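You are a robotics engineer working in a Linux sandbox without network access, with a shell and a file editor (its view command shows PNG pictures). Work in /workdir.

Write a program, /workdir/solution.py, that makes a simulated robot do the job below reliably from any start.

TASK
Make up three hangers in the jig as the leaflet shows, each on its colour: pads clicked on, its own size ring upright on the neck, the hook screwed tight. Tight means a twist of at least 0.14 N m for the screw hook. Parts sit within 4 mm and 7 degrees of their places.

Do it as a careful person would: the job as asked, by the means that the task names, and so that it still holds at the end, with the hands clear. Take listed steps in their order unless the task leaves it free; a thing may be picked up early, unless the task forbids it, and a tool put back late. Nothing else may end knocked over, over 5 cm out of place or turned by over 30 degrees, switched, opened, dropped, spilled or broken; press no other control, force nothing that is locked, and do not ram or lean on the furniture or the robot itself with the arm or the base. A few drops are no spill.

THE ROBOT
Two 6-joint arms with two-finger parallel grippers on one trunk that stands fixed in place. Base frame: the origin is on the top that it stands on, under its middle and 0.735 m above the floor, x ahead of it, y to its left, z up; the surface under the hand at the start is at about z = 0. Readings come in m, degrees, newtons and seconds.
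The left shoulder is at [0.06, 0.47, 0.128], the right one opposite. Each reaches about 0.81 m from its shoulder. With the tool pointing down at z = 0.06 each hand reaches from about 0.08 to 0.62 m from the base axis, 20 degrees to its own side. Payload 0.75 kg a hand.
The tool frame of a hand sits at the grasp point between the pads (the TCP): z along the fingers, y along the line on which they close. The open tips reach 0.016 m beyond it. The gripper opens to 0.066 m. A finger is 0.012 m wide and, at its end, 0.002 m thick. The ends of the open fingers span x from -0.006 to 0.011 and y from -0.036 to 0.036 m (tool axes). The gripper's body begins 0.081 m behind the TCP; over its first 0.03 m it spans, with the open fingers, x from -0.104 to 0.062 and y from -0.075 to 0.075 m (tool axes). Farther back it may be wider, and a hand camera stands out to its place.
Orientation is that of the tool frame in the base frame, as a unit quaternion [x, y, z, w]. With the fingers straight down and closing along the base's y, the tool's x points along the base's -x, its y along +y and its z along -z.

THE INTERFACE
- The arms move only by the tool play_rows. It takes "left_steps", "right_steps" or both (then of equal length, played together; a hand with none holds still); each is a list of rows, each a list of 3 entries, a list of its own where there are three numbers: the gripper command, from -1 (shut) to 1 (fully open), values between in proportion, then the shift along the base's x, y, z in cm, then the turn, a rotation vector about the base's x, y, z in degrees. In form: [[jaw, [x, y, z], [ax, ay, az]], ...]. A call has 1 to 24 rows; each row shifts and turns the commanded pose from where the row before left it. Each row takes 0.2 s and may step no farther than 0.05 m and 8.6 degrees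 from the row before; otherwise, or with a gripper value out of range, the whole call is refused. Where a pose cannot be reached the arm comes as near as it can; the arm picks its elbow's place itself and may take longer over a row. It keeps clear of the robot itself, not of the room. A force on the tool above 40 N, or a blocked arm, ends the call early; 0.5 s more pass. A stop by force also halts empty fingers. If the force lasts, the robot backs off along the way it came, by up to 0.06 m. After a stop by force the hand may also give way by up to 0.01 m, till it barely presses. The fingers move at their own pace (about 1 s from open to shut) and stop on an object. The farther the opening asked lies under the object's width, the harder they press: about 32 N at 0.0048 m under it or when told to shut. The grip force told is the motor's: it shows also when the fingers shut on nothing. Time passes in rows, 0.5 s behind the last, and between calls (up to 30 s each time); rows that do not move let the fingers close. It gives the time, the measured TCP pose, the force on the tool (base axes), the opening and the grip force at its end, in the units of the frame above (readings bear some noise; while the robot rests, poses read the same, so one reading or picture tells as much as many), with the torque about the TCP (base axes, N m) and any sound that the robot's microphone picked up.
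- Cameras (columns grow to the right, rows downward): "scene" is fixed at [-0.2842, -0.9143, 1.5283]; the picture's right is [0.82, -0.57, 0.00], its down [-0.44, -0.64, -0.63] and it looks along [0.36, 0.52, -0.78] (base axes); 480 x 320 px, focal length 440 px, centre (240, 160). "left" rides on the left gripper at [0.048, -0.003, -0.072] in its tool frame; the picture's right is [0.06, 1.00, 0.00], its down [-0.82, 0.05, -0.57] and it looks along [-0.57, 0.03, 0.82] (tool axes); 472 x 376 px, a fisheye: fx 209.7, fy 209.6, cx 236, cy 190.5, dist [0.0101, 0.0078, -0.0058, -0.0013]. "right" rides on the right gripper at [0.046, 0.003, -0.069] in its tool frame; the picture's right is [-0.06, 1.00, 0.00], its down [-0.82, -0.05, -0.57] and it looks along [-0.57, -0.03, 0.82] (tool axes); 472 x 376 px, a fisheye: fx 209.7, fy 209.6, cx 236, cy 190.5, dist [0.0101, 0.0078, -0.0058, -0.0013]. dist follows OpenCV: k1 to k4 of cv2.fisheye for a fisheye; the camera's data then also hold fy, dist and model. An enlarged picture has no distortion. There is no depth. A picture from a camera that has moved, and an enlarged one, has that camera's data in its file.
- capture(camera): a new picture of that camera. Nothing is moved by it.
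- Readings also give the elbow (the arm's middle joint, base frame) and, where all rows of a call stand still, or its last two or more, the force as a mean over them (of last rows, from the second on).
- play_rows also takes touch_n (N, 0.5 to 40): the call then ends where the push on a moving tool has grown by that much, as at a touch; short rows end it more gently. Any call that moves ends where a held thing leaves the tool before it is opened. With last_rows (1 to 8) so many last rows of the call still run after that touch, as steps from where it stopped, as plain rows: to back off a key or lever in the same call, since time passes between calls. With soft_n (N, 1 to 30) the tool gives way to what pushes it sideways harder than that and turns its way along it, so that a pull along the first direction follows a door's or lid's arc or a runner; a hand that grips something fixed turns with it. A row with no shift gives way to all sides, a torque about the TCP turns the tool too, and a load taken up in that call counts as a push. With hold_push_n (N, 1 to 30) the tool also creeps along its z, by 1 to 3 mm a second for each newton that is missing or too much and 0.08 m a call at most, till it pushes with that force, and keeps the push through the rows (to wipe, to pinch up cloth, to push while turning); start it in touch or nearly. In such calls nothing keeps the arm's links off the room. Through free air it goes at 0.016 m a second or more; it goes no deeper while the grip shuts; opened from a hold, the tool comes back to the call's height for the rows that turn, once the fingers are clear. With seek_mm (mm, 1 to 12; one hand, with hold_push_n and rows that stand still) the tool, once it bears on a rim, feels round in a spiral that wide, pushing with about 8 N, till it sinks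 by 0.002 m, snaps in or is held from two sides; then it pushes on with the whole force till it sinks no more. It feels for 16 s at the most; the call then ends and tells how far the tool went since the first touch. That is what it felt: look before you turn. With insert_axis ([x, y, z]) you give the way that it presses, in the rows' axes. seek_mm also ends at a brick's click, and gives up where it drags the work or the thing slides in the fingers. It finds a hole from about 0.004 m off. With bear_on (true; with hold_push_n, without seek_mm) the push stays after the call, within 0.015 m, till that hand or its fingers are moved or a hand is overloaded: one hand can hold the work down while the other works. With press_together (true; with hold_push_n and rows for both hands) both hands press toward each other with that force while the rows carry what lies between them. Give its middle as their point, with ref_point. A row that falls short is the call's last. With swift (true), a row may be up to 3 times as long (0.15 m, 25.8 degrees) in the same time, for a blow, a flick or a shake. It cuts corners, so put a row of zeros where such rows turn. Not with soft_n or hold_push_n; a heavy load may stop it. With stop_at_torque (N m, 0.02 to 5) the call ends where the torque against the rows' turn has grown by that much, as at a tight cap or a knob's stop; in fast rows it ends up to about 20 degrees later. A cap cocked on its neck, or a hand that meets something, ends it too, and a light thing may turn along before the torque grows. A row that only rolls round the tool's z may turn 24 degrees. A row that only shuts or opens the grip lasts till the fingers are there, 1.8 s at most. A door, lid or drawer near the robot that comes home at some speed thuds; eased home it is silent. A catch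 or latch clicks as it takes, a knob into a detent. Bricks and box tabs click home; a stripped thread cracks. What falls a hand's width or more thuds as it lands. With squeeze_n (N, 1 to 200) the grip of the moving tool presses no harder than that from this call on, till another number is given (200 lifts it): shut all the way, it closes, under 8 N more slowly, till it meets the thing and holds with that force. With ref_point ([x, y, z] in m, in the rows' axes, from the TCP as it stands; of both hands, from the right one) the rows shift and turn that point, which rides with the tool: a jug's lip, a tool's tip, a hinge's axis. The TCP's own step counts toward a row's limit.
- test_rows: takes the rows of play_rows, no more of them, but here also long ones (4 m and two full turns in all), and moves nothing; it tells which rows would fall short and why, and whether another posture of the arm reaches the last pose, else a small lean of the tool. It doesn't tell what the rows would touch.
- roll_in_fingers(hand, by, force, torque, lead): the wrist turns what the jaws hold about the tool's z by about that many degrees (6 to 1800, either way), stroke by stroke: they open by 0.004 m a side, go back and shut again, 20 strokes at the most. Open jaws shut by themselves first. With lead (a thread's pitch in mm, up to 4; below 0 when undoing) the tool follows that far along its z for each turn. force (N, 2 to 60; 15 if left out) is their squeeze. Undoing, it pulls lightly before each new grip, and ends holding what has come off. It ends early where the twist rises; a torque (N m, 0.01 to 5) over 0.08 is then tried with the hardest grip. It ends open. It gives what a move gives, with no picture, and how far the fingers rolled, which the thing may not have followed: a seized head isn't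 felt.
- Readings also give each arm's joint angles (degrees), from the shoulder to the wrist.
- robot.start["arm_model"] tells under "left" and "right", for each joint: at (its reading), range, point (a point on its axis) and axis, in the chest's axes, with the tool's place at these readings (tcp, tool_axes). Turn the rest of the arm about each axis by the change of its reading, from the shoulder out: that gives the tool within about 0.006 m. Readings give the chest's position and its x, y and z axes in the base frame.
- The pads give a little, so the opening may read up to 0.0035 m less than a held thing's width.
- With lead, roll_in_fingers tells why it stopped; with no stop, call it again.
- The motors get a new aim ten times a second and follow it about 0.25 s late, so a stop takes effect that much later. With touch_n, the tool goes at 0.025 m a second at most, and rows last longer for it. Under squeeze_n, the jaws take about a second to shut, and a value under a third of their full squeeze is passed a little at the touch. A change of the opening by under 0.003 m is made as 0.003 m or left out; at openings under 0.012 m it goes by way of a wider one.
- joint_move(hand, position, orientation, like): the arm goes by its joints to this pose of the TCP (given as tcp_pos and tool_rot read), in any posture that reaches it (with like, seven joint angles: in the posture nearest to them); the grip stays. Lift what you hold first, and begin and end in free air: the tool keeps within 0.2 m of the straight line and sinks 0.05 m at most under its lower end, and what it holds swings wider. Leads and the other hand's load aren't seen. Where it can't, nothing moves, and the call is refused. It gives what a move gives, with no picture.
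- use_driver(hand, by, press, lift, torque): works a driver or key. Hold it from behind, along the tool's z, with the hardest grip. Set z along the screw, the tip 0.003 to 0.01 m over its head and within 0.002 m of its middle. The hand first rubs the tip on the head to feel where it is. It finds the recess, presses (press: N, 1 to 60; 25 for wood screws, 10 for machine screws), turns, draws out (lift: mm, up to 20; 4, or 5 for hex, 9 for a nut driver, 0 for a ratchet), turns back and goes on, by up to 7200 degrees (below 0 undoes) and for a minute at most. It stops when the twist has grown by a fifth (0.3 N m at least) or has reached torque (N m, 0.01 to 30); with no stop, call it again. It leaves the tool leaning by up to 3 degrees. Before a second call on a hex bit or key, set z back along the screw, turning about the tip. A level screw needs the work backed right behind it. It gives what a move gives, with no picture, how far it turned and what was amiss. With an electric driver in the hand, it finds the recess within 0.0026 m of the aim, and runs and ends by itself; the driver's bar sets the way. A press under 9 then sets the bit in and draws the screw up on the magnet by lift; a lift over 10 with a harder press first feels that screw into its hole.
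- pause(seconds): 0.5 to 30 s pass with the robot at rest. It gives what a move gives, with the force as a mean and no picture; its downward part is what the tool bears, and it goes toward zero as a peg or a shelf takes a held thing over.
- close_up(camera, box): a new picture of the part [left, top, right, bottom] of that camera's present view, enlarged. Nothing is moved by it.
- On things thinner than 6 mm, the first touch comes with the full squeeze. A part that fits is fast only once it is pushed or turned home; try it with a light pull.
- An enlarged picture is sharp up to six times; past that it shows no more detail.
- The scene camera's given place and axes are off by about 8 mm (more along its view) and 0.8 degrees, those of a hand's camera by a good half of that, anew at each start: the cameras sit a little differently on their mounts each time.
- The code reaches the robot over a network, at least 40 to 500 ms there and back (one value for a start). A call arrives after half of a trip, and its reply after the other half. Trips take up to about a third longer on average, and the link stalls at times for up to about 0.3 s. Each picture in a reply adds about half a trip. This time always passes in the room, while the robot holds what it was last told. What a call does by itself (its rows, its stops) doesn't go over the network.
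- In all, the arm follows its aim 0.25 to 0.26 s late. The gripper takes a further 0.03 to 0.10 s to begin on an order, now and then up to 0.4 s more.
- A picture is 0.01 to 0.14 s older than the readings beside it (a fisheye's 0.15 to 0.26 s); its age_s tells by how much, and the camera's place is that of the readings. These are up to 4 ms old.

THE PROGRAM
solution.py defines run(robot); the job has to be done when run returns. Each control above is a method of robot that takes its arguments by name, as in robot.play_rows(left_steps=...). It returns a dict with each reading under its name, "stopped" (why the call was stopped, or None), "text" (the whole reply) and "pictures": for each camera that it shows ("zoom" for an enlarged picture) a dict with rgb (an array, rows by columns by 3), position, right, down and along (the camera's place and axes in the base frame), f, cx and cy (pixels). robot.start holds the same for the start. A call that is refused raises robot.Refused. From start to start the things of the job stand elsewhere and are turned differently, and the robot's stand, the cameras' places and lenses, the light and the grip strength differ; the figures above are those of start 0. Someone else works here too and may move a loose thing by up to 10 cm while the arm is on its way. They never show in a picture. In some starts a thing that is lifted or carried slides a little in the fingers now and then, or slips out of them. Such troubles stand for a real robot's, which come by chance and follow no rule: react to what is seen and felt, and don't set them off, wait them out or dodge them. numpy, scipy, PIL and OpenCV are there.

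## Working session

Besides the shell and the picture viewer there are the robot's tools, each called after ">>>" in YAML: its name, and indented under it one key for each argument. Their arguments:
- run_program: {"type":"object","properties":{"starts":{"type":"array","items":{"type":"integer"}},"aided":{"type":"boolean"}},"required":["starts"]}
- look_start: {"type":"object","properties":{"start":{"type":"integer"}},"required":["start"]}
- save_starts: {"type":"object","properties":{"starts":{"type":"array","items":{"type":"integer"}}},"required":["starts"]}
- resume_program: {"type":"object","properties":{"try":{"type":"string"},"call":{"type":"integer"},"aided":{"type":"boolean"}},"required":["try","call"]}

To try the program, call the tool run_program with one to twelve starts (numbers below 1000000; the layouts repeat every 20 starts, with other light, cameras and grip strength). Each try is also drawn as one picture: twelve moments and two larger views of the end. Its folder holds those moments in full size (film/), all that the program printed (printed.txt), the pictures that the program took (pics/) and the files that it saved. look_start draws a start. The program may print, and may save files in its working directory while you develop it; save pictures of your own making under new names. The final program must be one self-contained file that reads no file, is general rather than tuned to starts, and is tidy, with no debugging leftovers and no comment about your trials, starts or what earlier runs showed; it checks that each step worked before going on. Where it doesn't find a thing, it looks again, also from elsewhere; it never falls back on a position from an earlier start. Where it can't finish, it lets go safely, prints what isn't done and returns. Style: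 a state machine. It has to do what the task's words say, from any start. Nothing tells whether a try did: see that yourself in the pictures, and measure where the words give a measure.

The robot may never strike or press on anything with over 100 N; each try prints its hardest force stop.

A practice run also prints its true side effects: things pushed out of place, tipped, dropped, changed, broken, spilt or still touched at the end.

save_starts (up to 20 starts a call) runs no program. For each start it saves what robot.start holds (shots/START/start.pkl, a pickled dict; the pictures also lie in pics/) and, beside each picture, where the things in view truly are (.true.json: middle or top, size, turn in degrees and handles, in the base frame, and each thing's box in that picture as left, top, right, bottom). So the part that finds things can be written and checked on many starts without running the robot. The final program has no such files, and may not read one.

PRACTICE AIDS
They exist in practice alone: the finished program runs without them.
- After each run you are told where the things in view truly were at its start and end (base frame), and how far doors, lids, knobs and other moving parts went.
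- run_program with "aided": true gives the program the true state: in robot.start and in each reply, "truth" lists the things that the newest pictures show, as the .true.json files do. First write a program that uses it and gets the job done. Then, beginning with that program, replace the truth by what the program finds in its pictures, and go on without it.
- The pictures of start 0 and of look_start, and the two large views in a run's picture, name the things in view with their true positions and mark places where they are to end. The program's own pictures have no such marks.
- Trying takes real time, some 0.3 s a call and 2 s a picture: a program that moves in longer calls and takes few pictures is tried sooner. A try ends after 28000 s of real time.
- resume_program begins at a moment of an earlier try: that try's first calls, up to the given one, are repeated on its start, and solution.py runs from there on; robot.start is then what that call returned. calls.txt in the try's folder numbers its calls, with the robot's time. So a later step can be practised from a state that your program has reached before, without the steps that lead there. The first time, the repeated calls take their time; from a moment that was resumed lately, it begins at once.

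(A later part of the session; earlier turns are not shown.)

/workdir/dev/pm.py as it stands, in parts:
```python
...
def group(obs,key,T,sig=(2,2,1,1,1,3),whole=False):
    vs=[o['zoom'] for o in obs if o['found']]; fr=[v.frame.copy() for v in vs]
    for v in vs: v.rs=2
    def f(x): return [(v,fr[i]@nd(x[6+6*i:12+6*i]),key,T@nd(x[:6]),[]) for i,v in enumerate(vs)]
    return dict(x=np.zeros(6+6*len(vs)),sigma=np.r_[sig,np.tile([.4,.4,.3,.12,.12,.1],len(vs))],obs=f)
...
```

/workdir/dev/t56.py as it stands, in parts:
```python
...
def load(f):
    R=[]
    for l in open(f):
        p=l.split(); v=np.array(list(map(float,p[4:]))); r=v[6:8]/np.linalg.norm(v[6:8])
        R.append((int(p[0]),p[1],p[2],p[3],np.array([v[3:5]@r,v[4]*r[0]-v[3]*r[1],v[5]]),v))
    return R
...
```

>>> run_program:
  starts: [120,121,122,123,124,125,126,127,128,129,130,132]

```text
start 120: the program ran to its end; ended at 2101 s after 1442 calls; force stops 0; side effects: none; picture: runs/091_start120/film.png
truly, at the start (base frame, m): yellow hanger middle [0.37, 0.367, 0.055], turned 0.0 degrees; yellow size ring middle [0.404, -0.148, 0.019], turned -45.0 degrees; red hanger middle [0.417, 0.445, 0.055], turned 3.0 degrees; red size ring middle [0.187, -0.049, 0.013], turned -85.0 degrees; blue hanger middle [0.37, 0.305, 0.055], turned 0.0 degrees; blue size ring middle [0.363, -0.339, 0.014], turned -43.0 degrees; screw hook middle [0.514, -0.002, 0.017], turned 138.0 degrees; shoulder pad middle [0.429, -0.205, 0.022], turned 100.0 degrees; shoulder pad middle [0.547, -0.182, 0.017], turned 72.0 degrees; screw hook middle [0.54, -0.325, 0.007], turned -13.0 degrees; shoulder pad middle [0.308, -0.177, 0.022], turned -169.0 degrees; shoulder pad middle [0.224, -0.117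, 0.022], turned -175.0 degrees; screw hook middle [0.469, -0.295, 0.018], turned -110.0 degrees; shoulder pad middle [0.245, -0.299, 0.022], turned 39.0 degrees; shoulder pad middle [0.196, 0.014, 0.019], turned 172.0 degrees; hanger jig middle [0.37, 0.09, 0.027], turned -90.0 degrees
truly, at the end (base frame, m): yellow hanger middle [0.291, 0.091, 0.075], turned -90.0 degrees; yellow size ring middle [0.292, 0.091, 0.111], turned -90.0 degrees; red hanger middle [0.371, 0.091, 0.075], turned 90.0 degrees; red size ring middle [0.371, 0.091, 0.111], turned -158.0 degrees; blue hanger middle [0.451, 0.089, 0.075], turned 90.0 degrees; blue size ring middle [0.451, 0.09, 0.111], turned 110.0 degrees; screw hook middle [0.291, 0.091, 0.15], turned 89.0 degrees; shoulder pad middle [0.45, -0.025, 0.059], turned 90.0 degrees; shoulder pad middle [0.29, -0.023, 0.059], turned 90.0 degrees; screw hook middle [0.371, 0.091, 0.15], turned 87.0 degrees; shoulder pad middle [0.291, 0.205, 0.059], turned 90.0 degrees; shoulder pad middle [0.372, 0.205, 0.059], turned 90.0 degrees; screw hook middle [0.451, 0.089, 0.15], turned 87.0 degrees; shoulder pad middle [0.37, -0.023, 0.059], turned -90.0 degrees; shoulder pad middle [0.452, 0.203, 0.059], turned -90.0 degrees; yellow rain smock middle [0.401, -0.585, 0.034], its own corners (two of the hem, then the upper outer ends) [[0.368, -0.594, 0.006], [0.352, -0.61, 0.007], [0.397, -0.695, 0.005], [0.321, -0.495, 0.005]], the middle of its top edge [0.539, -0.62, 0.005], 25% lying open
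choose: there is no way to fetch the hook of the red hanger
carry: the grip does not suit the goal
All three hangers are made up.

start 121: the program ran to its end; ended at 2022 s after 1058 calls; force stops 0; side effects: none; picture: runs/091_start121/film.png
truly, at the start (base frame, m): yellow hanger middle [0.37, 0.317, 0.055], turned 0.0 degrees; yellow size ring middle [0.41, -0.17, 0.019], turned -126.0 degrees; red hanger middle [0.364, 0.457, 0.051], turned 163.0 degrees; red size ring middle [0.427, -0.371, 0.019], turned -71.0 degrees; blue hanger middle [0.37, 0.255, 0.055], turned 0.0 degrees; blue size ring middle [0.219, -0.064, 0.019], turned 66.0 degrees; screw hook middle [0.211, -0.117, 0.013], turned 31.0 degrees; shoulder pad middle [0.523, -0.111, 0.022], turned -3.0 degrees; shoulder pad middle [0.211, 0.008, 0.022], turned -146.0 degrees; screw hook middle [0.394, -0.221, 0.018], turned 9.0 degrees; shoulder pad middle [0.196, -0.365, 0.017], turned 78.0 degrees; shoulder pad middle [0.219, -0.232, 0.022], turned -127.0 degrees; screw hook middle [0.484, -0.366, 0.013], turned -141.0 degrees; shoulder pad middle [0.35, -0.302, 0.022], turned -40.0 degrees; shoulder pad middle [0.351, -0.378, 0.022], turned 102.0 degrees; hanger jig middle [0.37, 0.04, 0.027], turned -90.0 degrees
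truly, at the end (base frame, m): yellow hanger middle [0.291, 0.04, 0.075], turned -90.0 degrees; yellow size ring middle [0.291, 0.041, 0.111], turned -80.0 degrees; red hanger middle [0.371, 0.041, 0.075], turned -90.0 degrees; red size ring middle [0.371, 0.041, 0.111], turned 112.0 degrees; blue hanger middle [0.451, 0.039, 0.075], turned 90.0 degrees; blue size ring middle [0.45, 0.039, 0.111], turned 40.0 degrees; screw hook middle [0.451, 0.039, 0.15], turned 88.0 degrees; shoulder pad middle [0.371, -0.073, 0.059], turned 90.0 degrees; shoulder pad middle [0.452, 0.153, 0.059], turned 90.0 degrees; screw hook middle [0.371, 0.041, 0.15], turned 91.0 degrees; shoulder pad middle [0.291, -0.074, 0.059], turned -90.0 degrees; shoulder pad middle [0.451, -0.075, 0.059], turned 90.0 degrees; screw hook middle [0.291, 0.04, 0.15], turned 90.0 degrees; shoulder pad middle [0.372, 0.155, 0.059], turned -90.0 degrees; shoulder pad middle [0.292, 0.154, 0.059], turned -90.0 degrees; yellow rain smock middle [0.401, -0.635, 0.034], its own corners (two of the hem, then the upper outer ends) [[0.368, -0.644, 0.006], [0.352, -0.66, 0.007], [0.397, -0.745, 0.005], [0.321, -0.545, 0.005]], the middle of its top edge [0.539, -0.67, 0.005], 25% lying open
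All three hangers are made up.

start 122: the program ran to its end; ended at 1798 s after 966 calls; force stops 0; side effects: none; picture: runs/091_start122/film.png
truly, at the start (base frame, m): yellow hanger middle [0.37, 0.367, 0.055], turned 0.0 degrees; yellow size ring middle [0.267, -0.168, 0.019], turned -102.0 degrees; red hanger middle [0.364, 0.46, 0.055], turned -177.0 degrees; red size ring middle [0.194, -0.227, 0.013], turned 153.0 degrees; blue hanger middle [0.37, 0.305, 0.055], turned 0.0 degrees; blue size ring middle [0.363, -0.121, 0.019], turned 115.0 degrees; screw hook middle [0.496, -0.225, 0.018], turned -93.0 degrees; shoulder pad middle [0.308, -0.296, 0.022], turned 175.0 degrees; shoulder pad middle [0.522, 0.089, 0.022], turned -103.0 degrees; screw hook middle [0.421, -0.267, 0.018], turned -179.0 degrees; shoulder pad middle [0.196, -0.054, 0.019], turned -149.0 degrees; shoulder pad middle [0.299, -0.109, 0.022], turned 51.0 degrees; screw hook middle [0.478, -0.331, 0.012], turned -155.0 degrees; shoulder pad middle [0.216, -0.285, 0.022], turned 107.0 degrees; shoulder pad middle [0.196, -0.164, 0.017], turned 80.0 degrees; hanger jig middle [0.37, 0.09, 0.027], turned -90.0 degrees
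truly, at the end (base frame, m): yellow hanger middle [0.291, 0.09, 0.075], turned -90.0 degrees; yellow size ring middle [0.291, 0.09, 0.111], turned -10.0 degrees; red hanger middle [0.371, 0.09, 0.075], turned -90.0 degrees; red size ring middle [0.37, 0.089, 0.111], turned 46.0 degrees; blue hanger middle [0.451, 0.09, 0.075], turned 90.0 degrees; blue size ring middle [0.452, 0.09, 0.111], turned 68.0 degrees; screw hook middle [0.291, 0.09, 0.15], turned 89.0 degrees; shoulder pad middle [0.451, -0.024, 0.059], turned 90.0 degrees; shoulder pad middle [0.452, 0.204, 0.059], turned 90.0 degrees; screw hook middle [0.451, 0.09, 0.15], turned 87.0 degrees; shoulder pad middle [0.372, 0.204, 0.059], turned -90.0 degrees; shoulder pad middle [0.371, -0.024, 0.059], turned -90.0 degrees; screw hook middle [0.371, 0.09, 0.15], turned 73.0 degrees; shoulder pad middle [0.291, -0.024, 0.059], turned -91.0 degrees; shoulder pad middle [0.292, 0.204, 0.059], turned 90.0 degrees; yellow rain smock middle [0.401, -0.585, 0.034], its own corners (two of the hem, then the upper outer ends) [[0.368, -0.594, 0.006], [0.352, -0.61, 0.007], [0.397, -0.695, 0.005], [0.321, -0.495, 0.005]], the middle of its top edge [0.539, -0.62, 0.005], 25% lying open
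All three hangers are made up.

start 123: the program ran to its end; ended at 1625 s after 1077 calls; force stops 0; side effects: none; picture: runs/091_start123/film.png
truly, at the start (base frame, m): yellow hanger middle [0.37, 0.267, 0.055], turned 0.0 degrees; yellow size ring middle [0.353, -0.244, 0.019], turned 82.0 degrees; red hanger middle [0.355, 0.405, 0.051], turned -166.0 degrees; red size ring middle [0.187, -0.002, 0.013], turned -81.0 degrees; blue hanger middle [0.37, 0.205, 0.055], turned 0.0 degrees; blue size ring middle [0.446, -0.209, 0.019], turned -54.0 degrees; screw hook middle [0.233, -0.113, 0.018], turned -25.0 degrees; shoulder pad middle [0.206, -0.217, 0.022], turned 70.0 degrees; shoulder pad middle [0.545, -0.427, 0.017], turned -85.0 degrees; screw hook middle [0.456, -0.33, 0.018], turned -65.0 degrees; shoulder pad middle [0.251, -0.352, 0.022], turned -60.0 degrees; shoulder pad middle [0.396, -0.308, 0.022], turned 21.0 degrees; screw hook middle [0.516, -0.356, 0.018], turned 20.0 degrees; shoulder pad middle [0.252, -0.427, 0.022], turned -145.0 degrees; shoulder pad middle [0.391, -0.397, 0.022], turned 70.0 degrees; hanger jig middle [0.37, -0.01, 0.027], turned -90.0 degrees
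truly, at the end (base frame, m): yellow hanger middle [0.291, -0.009, 0.075], turned -90.0 degrees; yellow size ring middle [0.291, -0.01, 0.111], turned -71.0 degrees; red hanger middle [0.371, -0.008, 0.075], turned -90.0 degrees; red size ring middle [0.37, -0.009, 0.111], turned 158.0 degrees; blue hanger middle [0.451, -0.009, 0.075], turned -90.0 degrees; blue size ring middle [0.451, -0.008, 0.111], turned -111.0 degrees; screw hook middle [0.291, -0.009, 0.15], turned 89.0 degrees; shoulder pad middle [0.45, -0.123, 0.059], turned -90.0 degrees; shoulder pad middle [0.29, -0.123, 0.059], turned -90.0 degrees; screw hook middle [0.371, -0.009, 0.15], turned 90.0 degrees; shoulder pad middle [0.291, 0.105, 0.059], turned 90.0 degrees; shoulder pad middle [0.371, 0.106, 0.059], turned 90.0 degrees; screw hook middle [0.451, -0.009, 0.15], turned 87.0 degrees; shoulder pad middle [0.37, -0.122, 0.059], turned 90.0 degrees; shoulder pad middle [0.451, 0.105, 0.059], turned -90.0 degrees; yellow rain smock middle [0.401, -0.685, 0.034], its own corners (two of the hem, then the upper outer ends) [[0.368, -0.694, 0.006], [0.352, -0.71, 0.007], [0.397, -0.795, 0.005], [0.321, -0.594, 0.005]], the middle of its top edge [0.539, -0.72, 0.005], 25% lying open
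choose: there is no way to fetch the blue hanger
grasp: the hook is not in the fingers
All three hangers are made up.

start 124: the program ran to its end; ended at 1928 s after 1060 calls; force stops 0; side effects: none; picture: runs/091_start124/film.png
truly, at the start (base frame, m): yellow hanger middle [0.37, 0.367, 0.055], turned 0.0 degrees; yellow size ring middle [0.187, -0.194, 0.013], turned 91.0 degrees; red hanger middle [0.328, 0.509, 0.051], turned -149.0 degrees; red size ring middle [0.548, -0.216, 0.008], turned 162.0 degrees; blue hanger middle [0.37, 0.305, 0.055], turned 0.0 degrees; blue size ring middle [0.321, -0.246, 0.019], turned 100.0 degrees; screw hook middle [0.201, -0.045, 0.012], turned 163.0 degrees; shoulder pad middle [0.447, -0.131, 0.022], turned -53.0 degrees; shoulder pad middle [0.361, -0.136, 0.022], turned -19.0 degrees; screw hook middle [0.506, -0.334, 0.014], turned -57.0 degrees; shoulder pad middle [0.393, -0.319, 0.022], turned -51.0 degrees; shoulder pad middle [0.274, -0.12, 0.022], turned -94.0 degrees; screw hook middle [0.427, -0.247, 0.018], turned 169.0 degrees; shoulder pad middle [0.241, -0.286, 0.022], turned 73.0 degrees; shoulder pad middle [0.318, -0.339, 0.017], turned 30.0 degrees; hanger jig middle [0.37, 0.09, 0.027], turned -90.0 degrees
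truly, at the end (base frame, m): yellow hanger middle [0.291, 0.09, 0.075], turned -90.0 degrees; yellow size ring middle [0.291, 0.09, 0.111], turned -19.0 degrees; red hanger middle [0.371, 0.09, 0.075], turned -90.0 degrees; red size ring middle [0.37, 0.09, 0.111], turned -142.0 degrees; blue hanger middle [0.451, 0.091, 0.075], turned 90.0 degrees; blue size ring middle [0.451, 0.091, 0.111], turned 25.0 degrees; screw hook middle [0.291, 0.09, 0.15], turned 91.0 degrees; shoulder pad middle [0.371, -0.024, 0.059], turned 90.0 degrees; shoulder pad middle [0.292, 0.204, 0.059], turned -90.0 degrees; screw hook middle [0.371, 0.09, 0.15], turned 50.0 degrees; shoulder pad middle [0.372, 0.204, 0.059], turned -90.0 degrees; shoulder pad middle [0.451, 0.205, 0.059], turned -90.0 degrees; screw hook middle [0.451, 0.091, 0.15], turned 87.0 degrees; shoulder pad middle [0.451, -0.023, 0.059], turned -90.0 degrees; shoulder pad middle [0.291, -0.024, 0.059], turned -91.0 degrees; yellow rain smock middle [0.401, -0.585, 0.034], its own corners (two of the hem, then the upper outer ends) [[0.368, -0.594, 0.006], [0.352, -0.61, 0.007], [0.397, -0.695, 0.005], [0.321, -0.495, 0.005]], the middle of its top edge [0.539, -0.62, 0.005], 25% lying open
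All three hangers are made up.

start 125: the program ran to its end; ended at 1751 s after 1114 calls; force stops 0; side effects: none; picture: runs/091_start125/film.png
truly, at the start (base frame, m): yellow hanger middle [0.37, 0.317, 0.055], turned 0.0 degrees; yellow size ring middle [0.244, -0.389, 0.014], turned -123.0 degrees; red hanger middle [0.455, 0.374, 0.054], turned 1.0 degrees; red size ring middle [0.311, -0.339, 0.019], turned 151.0 degrees; blue hanger middle [0.37, 0.255, 0.055], turned 0.0 degrees; blue size ring middle [0.351, -0.158, 0.019], turned -140.0 degrees; screw hook middle [0.533, -0.111, 0.012], turned -34.0 degrees; shoulder pad middle [0.263, -0.222, 0.022], turned 71.0 degrees; shoulder pad middle [0.192, -0.205, 0.017], turned -85.0 degrees; screw hook middle [0.52, -0.309, 0.017], turned 31.0 degrees; shoulder pad middle [0.188, -0.347, 0.016], turned 94.0 degrees; shoulder pad middle [0.364, -0.242, 0.022], turned 122.0 degrees; screw hook middle [0.508, -0.369, 0.014], turned 34.0 degrees; shoulder pad middle [0.327, -0.401, 0.016], turned -170.0 degrees; shoulder pad middle [0.438, -0.386, 0.017], turned 13.0 degrees; hanger jig middle [0.37, 0.04, 0.027], turned -90.0 degrees
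truly, at the end (base frame, m): yellow hanger middle [0.291, 0.041, 0.075], turned -90.0 degrees; yellow size ring middle [0.291, 0.041, 0.111], turned 105.0 degrees; red hanger middle [0.371, 0.039, 0.075], turned -90.0 degrees; red size ring middle [0.37, 0.039, 0.111], turned 53.0 degrees; blue hanger middle [0.451, 0.039, 0.075], turned 90.0 degrees; blue size ring middle [0.45, 0.038, 0.111], turned 135.0 degrees; screw hook middle [0.291, 0.041, 0.15], turned 90.0 degrees; shoulder pad middle [0.371, 0.153, 0.059], turned 90.0 degrees; shoulder pad middle [0.291, 0.155, 0.059], turned 90.0 degrees; screw hook middle [0.451, 0.039, 0.15], turned 124.0 degrees; shoulder pad middle [0.37, -0.075, 0.059], turned -90.0 degrees; shoulder pad middle [0.451, 0.153, 0.059], turned 90.0 degrees; screw hook middle [0.371, 0.039, 0.15], turned 89.0 degrees; shoulder pad middle [0.29, -0.073, 0.059], turned 89.0 degrees; shoulder pad middle [0.45, -0.075, 0.059], turned -90.0 degrees; yellow rain smock middle [0.401, -0.635, 0.034], its own corners (two of the hem, then the upper outer ends) [[0.368, -0.644, 0.006], [0.352, -0.66, 0.007], [0.397, -0.745, 0.005], [0.321, -0.545, 0.005]], the middle of its top edge [0.539, -0.67, 0.005], 25% lying open
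insert: the hanger is not in the fingers
All three hangers are made up.

start 126: the program ran to its end; ended at 1960 s after 1176 calls; force stops 0; side effects: none; picture: runs/091_start126/film.png
truly, at the start (base frame, m): yellow hanger middle [0.37, 0.317, 0.055], turned 0.0 degrees; yellow size ring middle [0.507, -0.236, 0.019], turned -30.0 degrees; red hanger middle [0.421, 0.43, 0.055], turned 9.0 degrees; red size ring middle [0.209, -0.093, 0.019], turned 164.0 degrees; blue hanger middle [0.37, 0.255, 0.055], turned 0.0 degrees; blue size ring middle [0.383, -0.146, 0.019], turned 138.0 degrees; screw hook middle [0.19, -0.163, 0.013], turned -114.0 degrees; shoulder pad middle [0.302, -0.267, 0.022], turned -76.0 degrees; shoulder pad middle [0.213, 0.037, 0.022], turned -109.0 degrees; screw hook middle [0.477, -0.375, 0.013], turned 148.0 degrees; shoulder pad middle [0.394, -0.222, 0.022], turned -174.0 degrees; shoulder pad middle [0.359, -0.385, 0.017], turned 178.0 degrees; screw hook middle [0.43, -0.159, 0.018], turned 110.0 degrees; shoulder pad middle [0.239, -0.244, 0.022], turned 39.0 degrees; shoulder pad middle [0.219, -0.387, 0.02], turned -143.0 degrees; hanger jig middle [0.37, 0.04, 0.027], turned -90.0 degrees
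truly, at the end (base frame, m): yellow hanger middle [0.291, 0.04, 0.075], turned -90.0 degrees; yellow size ring middle [0.291, 0.04, 0.111], turned 22.0 degrees; red hanger middle [0.371, 0.039, 0.075], turned 90.0 degrees; red size ring middle [0.371, 0.039, 0.111], turned -161.0 degrees; blue hanger middle [0.451, 0.041, 0.075], turned 90.0 degrees; blue size ring middle [0.45, 0.041, 0.111], turned 52.0 degrees; screw hook middle [0.371, 0.039, 0.15], turned 89.0 degrees; shoulder pad middle [0.292, 0.154, 0.059], turned 90.0 degrees; shoulder pad middle [0.452, 0.155, 0.059], turned 90.0 degrees; screw hook middle [0.451, 0.041, 0.15], turned 88.0 degrees; shoulder pad middle [0.372, 0.153, 0.059], turned 90.0 degrees; shoulder pad middle [0.291, -0.074, 0.059], turned -90.0 degrees; screw hook middle [0.291, 0.04, 0.15], turned 90.0 degrees; shoulder pad middle [0.451, -0.073, 0.059], turned -90.0 degrees; shoulder pad middle [0.371, -0.075, 0.059], turned 90.0 degrees; yellow rain smock middle [0.401, -0.635, 0.034], its own corners (two of the hem, then the upper outer ends) [[0.368, -0.644, 0.006], [0.352, -0.66, 0.007], [0.397, -0.745, 0.005], [0.321, -0.545, 0.005]], the middle of its top edge [0.539, -0.67, 0.005], 25% lying open
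carry: the grip does not suit the goal
insert: the hook has tipped too far in the fingers
insert: the hook has tipped too far in the fingers
carry: the grip does not suit the goal
All three hangers are made up.

start 127: the program ran to its end; ended at 1556 s after 1025 calls; force stops 0; side effects: none; picture: runs/091_start127/film.png
truly, at the start (base frame, m): yellow hanger middle [0.37, 0.267, 0.055], turned 0.0 degrees; yellow size ring middle [0.401, -0.389, 0.019], turned -132.0 degrees; red hanger middle [0.382, 0.401, 0.051], turned 166.0 degrees; red size ring middle [0.206, -0.256, 0.019], turned 67.0 degrees; blue hanger middle [0.37, 0.205, 0.055], turned 0.0 degrees; blue size ring middle [0.427, -0.339, 0.019], turned -108.0 degrees; screw hook middle [0.549, -0.367, 0.012], turned -68.0 degrees; shoulder pad middle [0.212, -0.331, 0.022], turned -5.0 degrees; shoulder pad middle [0.269, -0.292, 0.022], turned -89.0 degrees; screw hook middle [0.314, -0.205, 0.018], turned 131.0 degrees; shoulder pad middle [0.216, -0.143, 0.022], turned -22.0 degrees; shoulder pad middle [0.536, -0.438, 0.017], turned 117.0 degrees; screw hook middle [0.454, -0.19, 0.018], turned -88.0 degrees; shoulder pad middle [0.24, -0.44, 0.017], turned -152.0 degrees; shoulder pad middle [0.414, -0.252, 0.022], turned 159.0 degrees; hanger jig middle [0.37, -0.01, 0.027], turned -90.0 degrees
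truly, at the end (base frame, m): yellow hanger middle [0.291, -0.01, 0.075], turned -90.0 degrees; yellow size ring middle [0.29, -0.011, 0.111], turned 12.0 degrees; red hanger middle [0.371, -0.009, 0.075], turned -90.0 degrees; red size ring middle [0.37, -0.008, 0.111], turned -157.0 degrees; blue hanger middle [0.451, -0.009, 0.075], turned -90.0 degrees; blue size ring middle [0.45, -0.008, 0.111], turned -178.0 degrees; screw hook middle [0.451, -0.009, 0.15], turned 88.0 degrees; shoulder pad middle [0.37, -0.123, 0.059], turned -90.0 degrees; shoulder pad middle [0.45, -0.123, 0.059], turned 90.0 degrees; screw hook middle [0.291, -0.01, 0.15], turned 90.0 degrees; shoulder pad middle [0.371, 0.105, 0.059], turned -90.0 degrees; shoulder pad middle [0.291, 0.104, 0.059], turned -90.0 degrees; screw hook middle [0.371, -0.009, 0.15], turned 90.0 degrees; shoulder pad middle [0.29, -0.124, 0.059], turned -90.0 degrees; shoulder pad middle [0.451, 0.105, 0.059], turned -90.0 degrees; yellow rain smock middle [0.401, -0.685, 0.034], its own corners (two of the hem, then the upper outer ends) [[0.368, -0.694, 0.006], [0.352, -0.71, 0.007], [0.397, -0.795, 0.005], [0.321, -0.594, 0.005]], the middle of its top edge [0.539, -0.72, 0.005], 25% lying open
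All three hangers are made up.

start 128: the program ran to its end; ended at 1902 s after 1202 calls; force stops 0; side effects: none; picture: runs/091_start128/film.png
truly, at the start (base frame, m): yellow hanger middle [0.37, 0.367, 0.055], turned 0.0 degrees; yellow size ring middle [0.296, -0.327, 0.019], turned -29.0 degrees; red hanger middle [0.37, 0.429, 0.055], turned 0.0 degrees; red size ring middle [0.201, -0.331, 0.014], turned -39.0 degrees; blue hanger middle [0.37, 0.305, 0.055], turned 0.0 degrees; blue size ring middle [0.543, -0.205, 0.014], turned -63.0 degrees; screw hook middle [0.521, 0.055, 0.013], turned -115.0 degrees; shoulder pad middle [0.215, 0.153, 0.022], turned 79.0 degrees; shoulder pad middle [0.358, -0.345, 0.017], turned -146.0 degrees; screw hook middle [0.373, -0.255, 0.018], turned -117.0 degrees; shoulder pad middle [0.434, -0.344, 0.017], turned 168.0 degrees; shoulder pad middle [0.188, -0.015, 0.017], turned 63.0 degrees; screw hook middle [0.506, -0.288, 0.018], turned -45.0 degrees; shoulder pad middle [0.314, -0.262, 0.022], turned -37.0 degrees; shoulder pad middle [0.196, -0.245, 0.018], turned 171.0 degrees; hanger jig middle [0.37, 0.09, 0.027], turned -90.0 degrees
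truly, at the end (base frame, m): yellow hanger middle [0.291, 0.09, 0.075], turned -90.0 degrees; yellow size ring middle [0.291, 0.089, 0.111], turned 112.0 degrees; red hanger middle [0.371, 0.09, 0.075], turned 90.0 degrees; red size ring middle [0.371, 0.09, 0.111], turned 131.0 degrees; blue hanger middle [0.451, 0.091, 0.075], turned 90.0 degrees; blue size ring middle [0.45, 0.091, 0.111], turned -59.0 degrees; screw hook middle [0.451, 0.091, 0.15], turned 87.0 degrees; shoulder pad middle [0.452, 0.205, 0.059], turned -90.0 degrees; shoulder pad middle [0.451, -0.023, 0.059], turned 90.0 degrees; screw hook middle [0.371, 0.09, 0.15], turned 89.0 degrees; shoulder pad middle [0.291, -0.024, 0.059], turned -90.0 degrees; shoulder pad middle [0.372, 0.204, 0.059], turned 90.0 degrees; screw hook middle [0.291, 0.089, 0.15], turned 32.0 degrees; shoulder pad middle [0.292, 0.204, 0.059], turned -90.0 degrees; shoulder pad middle [0.371, -0.024, 0.059], turned 90.0 degrees; yellow rain smock middle [0.401, -0.585, 0.034], its own corners (two of the hem, then the upper outer ends) [[0.368, -0.594, 0.006], [0.352, -0.61, 0.007], [0.397, -0.695, 0.005], [0.321, -0.495, 0.005]], the middle of its top edge [0.539, -0.62, 0.005], 25% lying open
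carry: the grip does not suit the goal
All three hangers are made up.

start 129: the program ran to its end; ended at 5454 s after 3883 calls; force stops 0; side effects: none; picture: runs/091_start129/film.png
truly, at the start (base frame, m): yellow hanger middle [0.47, 0.4, 0.051], turned 177.0 degrees; yellow size ring middle [0.547, -0.246, 0.013], turned 8.0 degrees; red hanger middle [0.421, 0.513, 0.051], turned 22.0 degrees; red size ring middle [0.218, -0.182, 0.019], turned -38.0 degrees; blue hanger middle [0.37, 0.305, 0.055], turned 0.0 degrees; blue size ring middle [0.427, -0.171, 0.019], turned 149.0 degrees; screw hook middle [0.554, -0.336, 0.011], turned -147.0 degrees; shoulder pad middle [0.293, -0.158, 0.022], turned 145.0 degrees; shoulder pad middle [0.513, -0.173, 0.022], turned -37.0 degrees; screw hook middle [0.523, -0.036, 0.018], turned 86.0 degrees; shoulder pad middle [0.381, -0.274, 0.022], turned -142.0 degrees; shoulder pad middle [0.251, -0.355, 0.011], turned -7.0 degrees; screw hook middle [0.469, -0.333, 0.014], turned 65.0 degrees; shoulder pad middle [0.313, -0.343, 0.017], turned 74.0 degrees; shoulder pad middle [0.314, -0.237, 0.022], turned 25.0 degrees; hanger jig middle [0.37, 0.09, 0.027], turned -90.0 degrees
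truly, at the end (base frame, m): yellow hanger middle [0.292, 0.09, 0.075], turned 90.0 degrees; yellow size ring middle [0.571, -0.158, 0.008], turned 13.0 degrees; red hanger middle [0.372, 0.088, 0.075], turned -90.0 degrees; red size ring middle [0.373, 0.089, 0.111], turned 135.0 degrees; blue hanger middle [0.452, 0.089, 0.075], turned 90.0 degrees; blue size ring middle [0.452, 0.089, 0.111], turned -127.0 degrees; screw hook middle [0.372, 0.088, 0.15], turned 90.0 degrees; shoulder pad middle [0.453, 0.203, 0.059], turned 90.0 degrees; shoulder pad middle [0.372, -0.026, 0.059], turned 90.0 degrees; screw hook middle [0.292, 0.09, 0.15], turned 95.0 degrees; shoulder pad middle [0.373, 0.202, 0.059], turned 90.0 degrees; shoulder pad middle [0.291, -0.024, 0.059], turned -91.0 degrees; screw hook middle [0.452, 0.089, 0.15], turned 87.0 degrees; shoulder pad middle [0.452, -0.025, 0.059], turned -90.0 degrees; shoulder pad middle [0.293, 0.204, 0.059], turned -90.0 degrees; yellow rain smock middle [0.401, -0.585, 0.034], its own corners (two of the hem, then the upper outer ends) [[0.368, -0.594, 0.006], [0.352, -0.61, 0.007], [0.397, -0.695, 0.005], [0.321, -0.495, 0.005]], the middle of its top edge [0.539, -0.62, 0.005], 25% lying open
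check: the hook of the red hanger is not where it was put
carry: the grip does not suit the goal
choose: there is no way to fetch the hook of the yellow hanger
insert: the hook does not enter
Not done: ring of the yellow hanger

start 130: the program ran to its end; ended at 1612 s after 1032 calls; force stops 0; side effects: none; picture: runs/091_start130/film.png
truly, at the start (base frame, m): yellow hanger middle [0.351, 0.39, 0.055], turned 178.0 degrees; yellow size ring middle [0.496, -0.308, 0.019], turned -71.0 degrees; red hanger middle [0.356, 0.515, 0.051], turned 156.0 degrees; red size ring middle [0.313, -0.221, 0.019], turned 145.0 degrees; blue hanger middle [0.37, 0.305, 0.055], turned 0.0 degrees; blue size ring middle [0.362, -0.252, 0.019], turned 89.0 degrees; screw hook middle [0.193, -0.219, 0.013], turned -118.0 degrees; shoulder pad middle [0.221, -0.347, 0.017], turned -24.0 degrees; shoulder pad middle [0.21, 0.055, 0.022], turned 8.0 degrees; screw hook middle [0.352, -0.335, 0.013], turned 6.0 degrees; shoulder pad middle [0.521, 0.006, 0.022], turned -71.0 degrees; shoulder pad middle [0.209, -0.038, 0.022], turned -144.0 degrees; screw hook middle [0.296, -0.128, 0.018], turned -51.0 degrees; shoulder pad middle [0.468, -0.103, 0.022], turned -163.0 degrees; shoulder pad middle [0.241, -0.143, 0.022], turned -87.0 degrees; hanger jig middle [0.37, 0.09, 0.027], turned -90.0 degrees
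truly, at the end (base frame, m): yellow hanger middle [0.291, 0.092, 0.075], turned 90.0 degrees; yellow size ring middle [0.291, 0.092, 0.111], turned -115.0 degrees; red hanger middle [0.371, 0.09, 0.075], turned -90.0 degrees; red size ring middle [0.37, 0.09, 0.111], turned -131.0 degrees; blue hanger middle [0.451, 0.091, 0.075], turned 90.0 degrees; blue size ring middle [0.452, 0.091, 0.111], turned -179.0 degrees; screw hook middle [0.291, 0.092, 0.15], turned 85.0 degrees; shoulder pad middle [0.29, -0.022, 0.059], turned 89.0 degrees; shoulder pad middle [0.451, 0.205, 0.059], turned -90.0 degrees; screw hook middle [0.451, 0.091, 0.15], turned 85.0 degrees; shoulder pad middle [0.291, 0.206, 0.059], turned 90.0 degrees; shoulder pad middle [0.371, 0.204, 0.059], turned 90.0 degrees; screw hook middle [0.371, 0.09, 0.15], turned 90.0 degrees; shoulder pad middle [0.37, -0.024, 0.059], turned -90.0 degrees; shoulder pad middle [0.45, -0.023, 0.059], turned 90.0 degrees; yellow rain smock middle [0.401, -0.585, 0.034], its own corners (two of the hem, then the upper outer ends) [[0.368, -0.594, 0.006], [0.352, -0.61, 0.007], [0.397, -0.695, 0.005], [0.321, -0.494, 0.005]], the middle of its top edge [0.539, -0.62, 0.005], 25% lying open
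All three hangers are made up.

start 132: the program ran to its end; ended at 1944 s after 1102 calls; force stops 0; side effects: none; picture: runs/091_start132/film.png
truly, at the start (base frame, m): yellow hanger middle [0.37, 0.367, 0.055], turned 0.0 degrees; yellow size ring middle [0.215, -0.06, 0.019], turned -102.0 degrees; red hanger middle [0.377, 0.515, 0.051], turned 125.0 degrees; red size ring middle [0.412, -0.171, 0.019], turned 107.0 degrees; blue hanger middle [0.37, 0.305, 0.055], turned 0.0 degrees; blue size ring middle [0.404, -0.323, 0.019], turned 169.0 degrees; screw hook middle [0.205, -0.153, 0.016], turned -167.0 degrees; shoulder pad middle [0.27, -0.13, 0.022], turned 102.0 degrees; shoulder pad middle [0.323, -0.215, 0.022], turned 98.0 degrees; screw hook middle [0.345, -0.296, 0.018], turned -53.0 degrees; shoulder pad middle [0.428, -0.229, 0.022], turned -142.0 degrees; shoulder pad middle [0.188, 0.022, 0.017], turned -110.0 degrees; screw hook middle [0.547, -0.267, 0.012], turned -67.0 degrees; shoulder pad middle [0.227, -0.294, 0.022], turned -178.0 degrees; shoulder pad middle [0.477, -0.343, 0.017], turned 22.0 degrees; hanger jig middle [0.37, 0.09, 0.027], turned -90.0 degrees
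truly, at the end (base frame, m): yellow hanger middle [0.291, 0.09, 0.075], turned -90.0 degrees; yellow size ring middle [0.291, 0.09, 0.111], turned -40.0 degrees; red hanger middle [0.371, 0.091, 0.075], turned -90.0 degrees; red size ring middle [0.371, 0.09, 0.111], turned 96.0 degrees; blue hanger middle [0.451, 0.09, 0.075], turned 90.0 degrees; blue size ring middle [0.452, 0.09, 0.111], turned -76.0 degrees; screw hook middle [0.451, 0.09, 0.15], turned 89.0 degrees; shoulder pad middle [0.372, 0.205, 0.059], turned 90.0 degrees; shoulder pad middle [0.451, -0.024, 0.059], turned -90.0 degrees; screw hook middle [0.291, 0.09, 0.15], turned 88.0 degrees; shoulder pad middle [0.292, 0.204, 0.059], turned 90.0 degrees; shoulder pad middle [0.452, 0.204, 0.059], turned -90.0 degrees; screw hook middle [0.371, 0.091, 0.15], turned 75.0 degrees; shoulder pad middle [0.371, -0.023, 0.059], turned 90.0 degrees; shoulder pad middle [0.291, -0.024, 0.059], turned -91.0 degrees; yellow rain smock middle [0.401, -0.585, 0.034], its own corners (two of the hem, then the upper outer ends) [[0.368, -0.594, 0.006], [0.352, -0.61, 0.007], [0.397, -0.695, 0.005], [0.321, -0.495, 0.005]], the middle of its top edge [0.539, -0.62, 0.005], 25% lying open
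All three hangers are made up.
```

```bash
cd /workdir; cat dev/hooks.py; sed -n 700,703p runs/091_start122/calls.txt | cut -c1-400; ls runs/091_start122/pics | wc -l; ls runs/091_start122/pics | tail -4; python3 dev/hooks.py 091_start122 091_start124
```

```text
import sys,re
for run in sys.argv[1:]:
    L=[l.split() for l in open(f'/workdir/runs/{run}/calls.txt') if l[0].isdigit()]
    code={'play_rows':'p','joint_move':'j','capture':'c','close_up':'z'}
    s=''.join(code.get(l[3],'?') for l in L)
    for m in re.finditer(r'(?:p{6,}j){4,}',s):
        a=m.start(); k=s.rfind('czppz',0,a)
        print(run,'screw from',a+1,'dip ends at call',k+4,s[k:a+8],[l[1] for l in L[k+2:k+9]])
700 1167.7 s joint_move
701 1168.0 s capture
702 1168.6 s close_up
703 1170.7 s play_rows
434
905_zoom.json
905_zoom.png
913_left.json
913_left.png
091_start122 screw from 584 dip ends at call 573 czppzpppczjpjcppppppjp ['865.1', '867.3', '867.7', '872.2', '874.5', '876.1', '876.5']
091_start122 screw from 719 dip ends at call 704 czppzpppczjppjjpjcppppppjp ['1170.7', '1173.0', '1173.4', '1178.1', '1179.6', '1181.2', '1181.6']
091_start122 screw from 851 dip ends at call 836 czppzpppczjppjjpjcppppppjp ['1482.6', '1484.8', '1485.2', '1489.9', '1491.3', '1493.0', '1493.3']
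091_start124 screw from 664 dip ends at call 653 czppzpppczjpjcppppppjp ['984.0', '986.3', '986.6', '991.1', '993.0', '994.6', '994.9']
091_start124 screw from 817 dip ends at call 802 czppzpppczjppjjpjcppppppjp ['1314.8', '1316.8', '1317.2', '1321.9', '1323.3', '1325.0', '1325.3']
091_start124 screw from 944 dip ends at call 932 czppzpppczjppjcppppppjp ['1620.6', '1622.9', '1623.2', '1627.6', '1629.9', '1631.5', '1631.9']
```

```bash
cd /workdir; cat > dev/hooks.py <<'E'
import sys,re,json,glob,numpy as np
for run in sys.argv[1:]:
    L=[l.split() for l in open(f'/workdir/runs/{run}/calls.txt') if l[0].isdigit()]
    code={'play_rows':'p','joint_move':'j','capture':'c','close_up':'z'}
    s=''.join(code.get(l[3],'?') for l in L)
    for m in re.finditer(r'(?:p{6,}j){4,}',s):
        a=m.start(); k=max(s.rfind(x,0,a) for x in('pzpp','pzzpp'))-3
        t=[float(l[1]) for l in L[k+2:k+9]]
        z=glob.glob(f'/workdir/runs/{run}/pics/{k+5:03d}_zoom.json')
        print(run,'dip ends',k+4,s[k:k+12],np.round(np.diff(t),1),'strokes',m.group().count('j'),np.round(json.load(open(z[0]))['position'],2) if z else '')
E
python3 dev/hooks.py $(cd runs; ls -d 091*); cat runs/091_start122/pics/905_zoom.json | head -c 400
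```

```text
091_start120 dip ends 920 czppzpppczjp [2.1 0.1 4.1 1.2 1.5 0.1] strokes 12 
091_start120 dip ends 1146 czppzpppczjp [2.  0.1 4.3 1.2 1.5 0.1] strokes 12 
091_start120 dip ends 1311 czppzpppczjp [2.  0.1 4.3 1.3 1.4 0.1] strokes 12 
091_start121 dip ends 597 czppzpppczjp [2.1 0.5 4.6 1.9 1.8 0.4] strokes 12 
091_start121 dip ends 777 czppzpppczjp [2.3 0.5 4.8 2.2 1.7 0.4] strokes 12 
091_start121 dip ends 928 czppzpppczjp [2.3 0.4 4.7 2.  1.7 0.5] strokes 12 
091_start122 dip ends 573 czppzpppczjp [2.2 0.4 4.5 2.3 1.6 0.4] strokes 12 [ 0.42 -0.28  0.15]
091_start122 dip ends 704 czppzpppczjp [2.3 0.4 4.7 1.5 1.6 0.4] strokes 12 
091_start122 dip ends 836 czppzpppczjp [2.2 0.4 4.7 1.4 1.7 0.3] strokes 12 
091_start123 dip ends 653 czppzpppczjp [2.  0.  4.3 1.6 1.4 0.1] strokes 12 
091_start123 dip ends 777 czppzpppczjp [2.  0.1 4.3 1.6 1.4 0.1] strokes 12 
091_start123 dip ends 942 czppzpppczjp [2.  0.1 4.3 2.4 1.4 0. ] strokes 13 [ 0.19 -0.01  0.26]
091_start124 dip ends 653 czppzpppczjp [2.3 0.3 4.5 1.9 1.6 0.3] strokes 12 
091_start124 dip ends 802 czppzpppczjp [2.  0.4 4.7 1.4 1.7 0.3] strokes 12 
091_start124 dip ends 932 czppzpppczjp [2.3 0.3 4.4 2.3 1.6 0.4] strokes 12 
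091_start125 dip ends 694 czppzpppczjp [2.  0.1 4.4 1.2 1.4 0.1] strokes 12 
091_start125 dip ends 836 czppzpppczjp [2.  0.1 4.2 1.2 1.4 0.1] strokes 12 
091_start125 dip ends 989 czppzpppczjp [2.  0.1 4.4 1.2 1.4 0.1] strokes 12 
091_start126 dip ends 640 czppzpppczjp [2.1 0.3 4.3 1.8 1.5 0.3] strokes 12 
091_start126 dip ends 777 czppzpppczjp [2.1 0.2 4.6 1.3 1.5 0.3] strokes 12 
091_start126 dip ends 1050 czppzpppczjp [2.2 0.2 4.5 1.3 1.5 0.2] strokes 12 
091_start127 dip ends 619 czppzpppczjp [1.9 0.  4.1 1.2 1.4 0. ] strokes 12 
091_start127 dip ends 758 czppzpppczjp [2.  0.1 4.4 1.1 1.4 0.1] strokes 12 
091_start127 dip ends 902 czppzpppczjp [2.  0.1 4.2 1.4 1.4 0.1] strokes 12 
091_start128 dip ends 699 czppzpppczjp [2.1 0.2 4.2 1.8 1.5 0.2] strokes 12 
091_start128 dip ends 860 czppzpppczjp [2.1 0.2 4.5 1.3 1.5 0.2] strokes 12 
091_start128 dip ends 1064 czppzppczjpp [2.1 0.2 2.1 1.5 0.2 0.4] strokes 13 
091_start129 dip ends 1897 czppzpppczjp [2.1 0.2 4.2 1.3 1.5 0.2] strokes 12 
091_start129 dip ends 2415 czppzpppczjp [2.1 0.2 4.4 1.3 1.5 0.2] strokes 12 
091_start129 dip ends 3759 czppzppczjpp [2.1 0.2 1.8 1.5 0.2 0.5] strokes 12 [0.34 0.16 0.23]
091_start130 dip ends 610 czppzpppczjp [2.  0.2 4.1 1.2 1.5 0.1] strokes 12 
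091_start130 dip ends 755 czppzpppczjp [2.  0.1 4.2 1.2 1.4 0.1] strokes 12 
091_start130 dip ends 906 czppzpppczjp [2.1 0.1 4.4 1.3 1.4 0.1] strokes 12 
091_start132 dip ends 654 czppzpppczjp [2.3 0.3 4.6 1.4 1.7 0.3] strokes 12 
091_start132 dip ends 818 czppzpppczjp [2.2 0.3 4.7 1.4 1.7 0.3] strokes 12 
091_start132 dip ends 978 czppzppczjpj [2.2 0.3 1.8 1.7 0.3 0.7] strokes 12 
{"position": [0.2409, 0.0743, 0.2351], "right": [0.0453, -0.9935, -0.1044], "down": [-0.9889, -0.0297, -0.1461], "along": [0.142, 0.1099, -0.9838], "f": 482.6, "cx": 260.3, "cy": 556.9, "age_s": 0.244}
```

```bash
cd /workdir; for x in "122 700 720" "124 798 818" "125 690 712" "128 1060 1080" "132 975 995"; do set -- $x; ls runs/091_start$1/pics | grep png | awk -F_ -v a=$2 -v b=$3 '$1+0>=a && $1+0<=b' | tr '\n' ' '; echo; done; cat dev/tile.py
```

```text
816_left.png 
690_zoom.png 695_right.png 696_zoom.png 699_zoom.png 704_right.png 705_zoom.png 710_right.png 711_zoom.png 
1067_left.png 1068_zoom.png 1074_zoom.png 1078_left.png 1079_zoom.png 
990_left.png 991_left.png 992_zoom.png 
import sys,cv2,numpy as np
def tile(files,out,cols=3,rot=False,scale=1.0,label=True):
    ims=[]
    for f in files:
        im=cv2.imread(f) if isinstance(f,str) else f
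        if rot: im=im[::-1,::-1].copy()
        if scale!=1: im=cv2.resize(im,None,fx=scale,fy=scale,interpolation=cv2.INTER_CUBIC if scale>1 else cv2.INTER_AREA)
        if label and isinstance(f,str): cv2.putText(im,f.split('/')[-1][:-4],(4,14),0,0.5,(0,255,0),1)
        ims.append(im)
    h=max(i.shape[0] for i in ims); w=max(i.shape[1] for i in ims)
    cols=min(cols,len(ims)); rows=-(-len(ims)//cols)
    o=np.zeros((rows*h,cols*w,3),np.uint8)
    for k,i in enumerate(ims): o[k//cols*h:k//cols*h+i.shape[0],k%cols*w:k%cols*w+i.shape[1]]=i
    cv2.imwrite(out,o)
if __name__=='__main__':
    import argparse
    a=argparse.ArgumentParser(); a.add_argument('files',nargs='+'); a.add_argument('-o',default='/workdir/view/t.png'); a.add_argument('-c',type=int,default=3); a.add_argument('-r',action='store_true'); a.add_argument('-s',type=float,default=1)
    a=a.parse_args(); tile(a.files,a.o,a.c,a.r,a.s)
```

```bash
cd /workdir; P=runs/091_start125/pics; Q=runs/091_start128/pics; sed -n 686,704p runs/091_start125/calls.txt | awk '{printf "%s:%s ",$1,$4}'; python3 dev/tile.py $P/690_zoom.png $P/696_zoom.png $P/699_zoom.png $P/705_zoom.png $P/711_zoom.png $Q/1068_zoom.png $Q/1074_zoom.png $Q/1079_zoom.png -c 4 -s 0.55; ls runs/091_start129/pics | tail -3
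```

```text
686:close_up 687:joint_move 688:play_rows 689:play_rows 690:joint_move 691:capture 692:close_up 693:play_rows 694:play_rows 695:close_up 696:play_rows 697:play_rows 698:play_rows 699:capture 700:close_up 701:joint_move 702:play_rows 703:play_rows 704:joint_move 988_left.png
996_right.json
996_right.png
```

View /workdir/view/t.png

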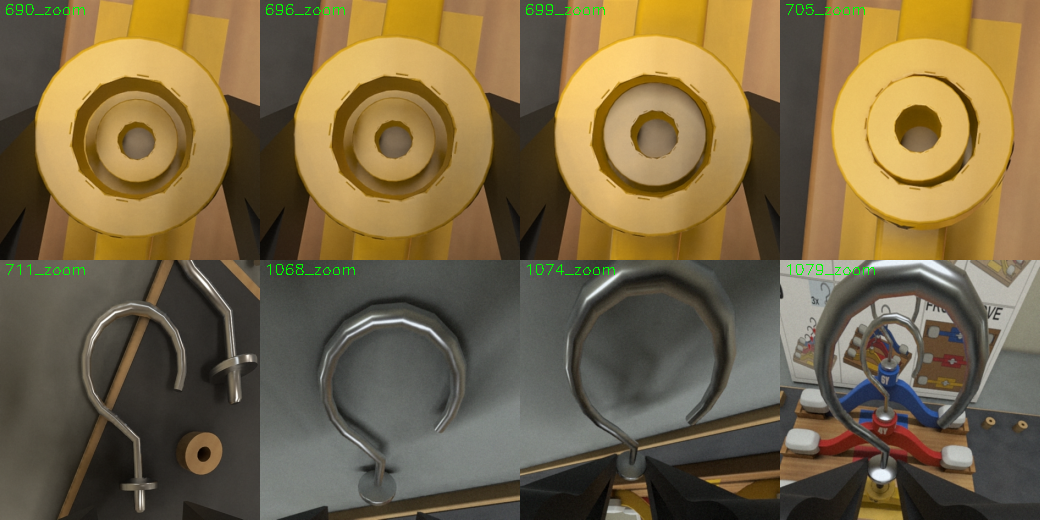

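```bash
cd /workdir; cat > dev/picof.py <<'E'
import glob,os,sys
def pics(run):
    L=[l.split() for l in open(f'/workdir/runs/{run}/calls.txt') if l[0].isdigit()]
    calls=[int(l[0]) for l in L if l[3] in('capture','close_up')]
    fs=sorted(glob.glob(f'/workdir/runs/{run}/pics/*.png'),key=lambda f:int(os.path.basename(f).split('_')[0]))
    fs=[f for f in fs if not os.path.basename(f).startswith('000')]
    assert len(calls)==len(fs),(len(calls),len(fs))
    return dict(zip(calls,fs))
if __name__=='__main__':
    p=pics(sys.argv[1]); print(*[p[int(c)] for c in sys.argv[2:]])
E
python3 dev/tile.py $(python3 dev/picof.py 091_start125 692 695 700) $(python3 dev/picof.py 091_start124 800 803 808) $(python3 dev/picof.py 091_start122 702 705 710) $(python3 dev/picof.py 091_start128 1062 1065 1069) $(python3 dev/picof.py 091_start132 976 979 983) -c 6 -s 0.5
```

```text
(no output)
```

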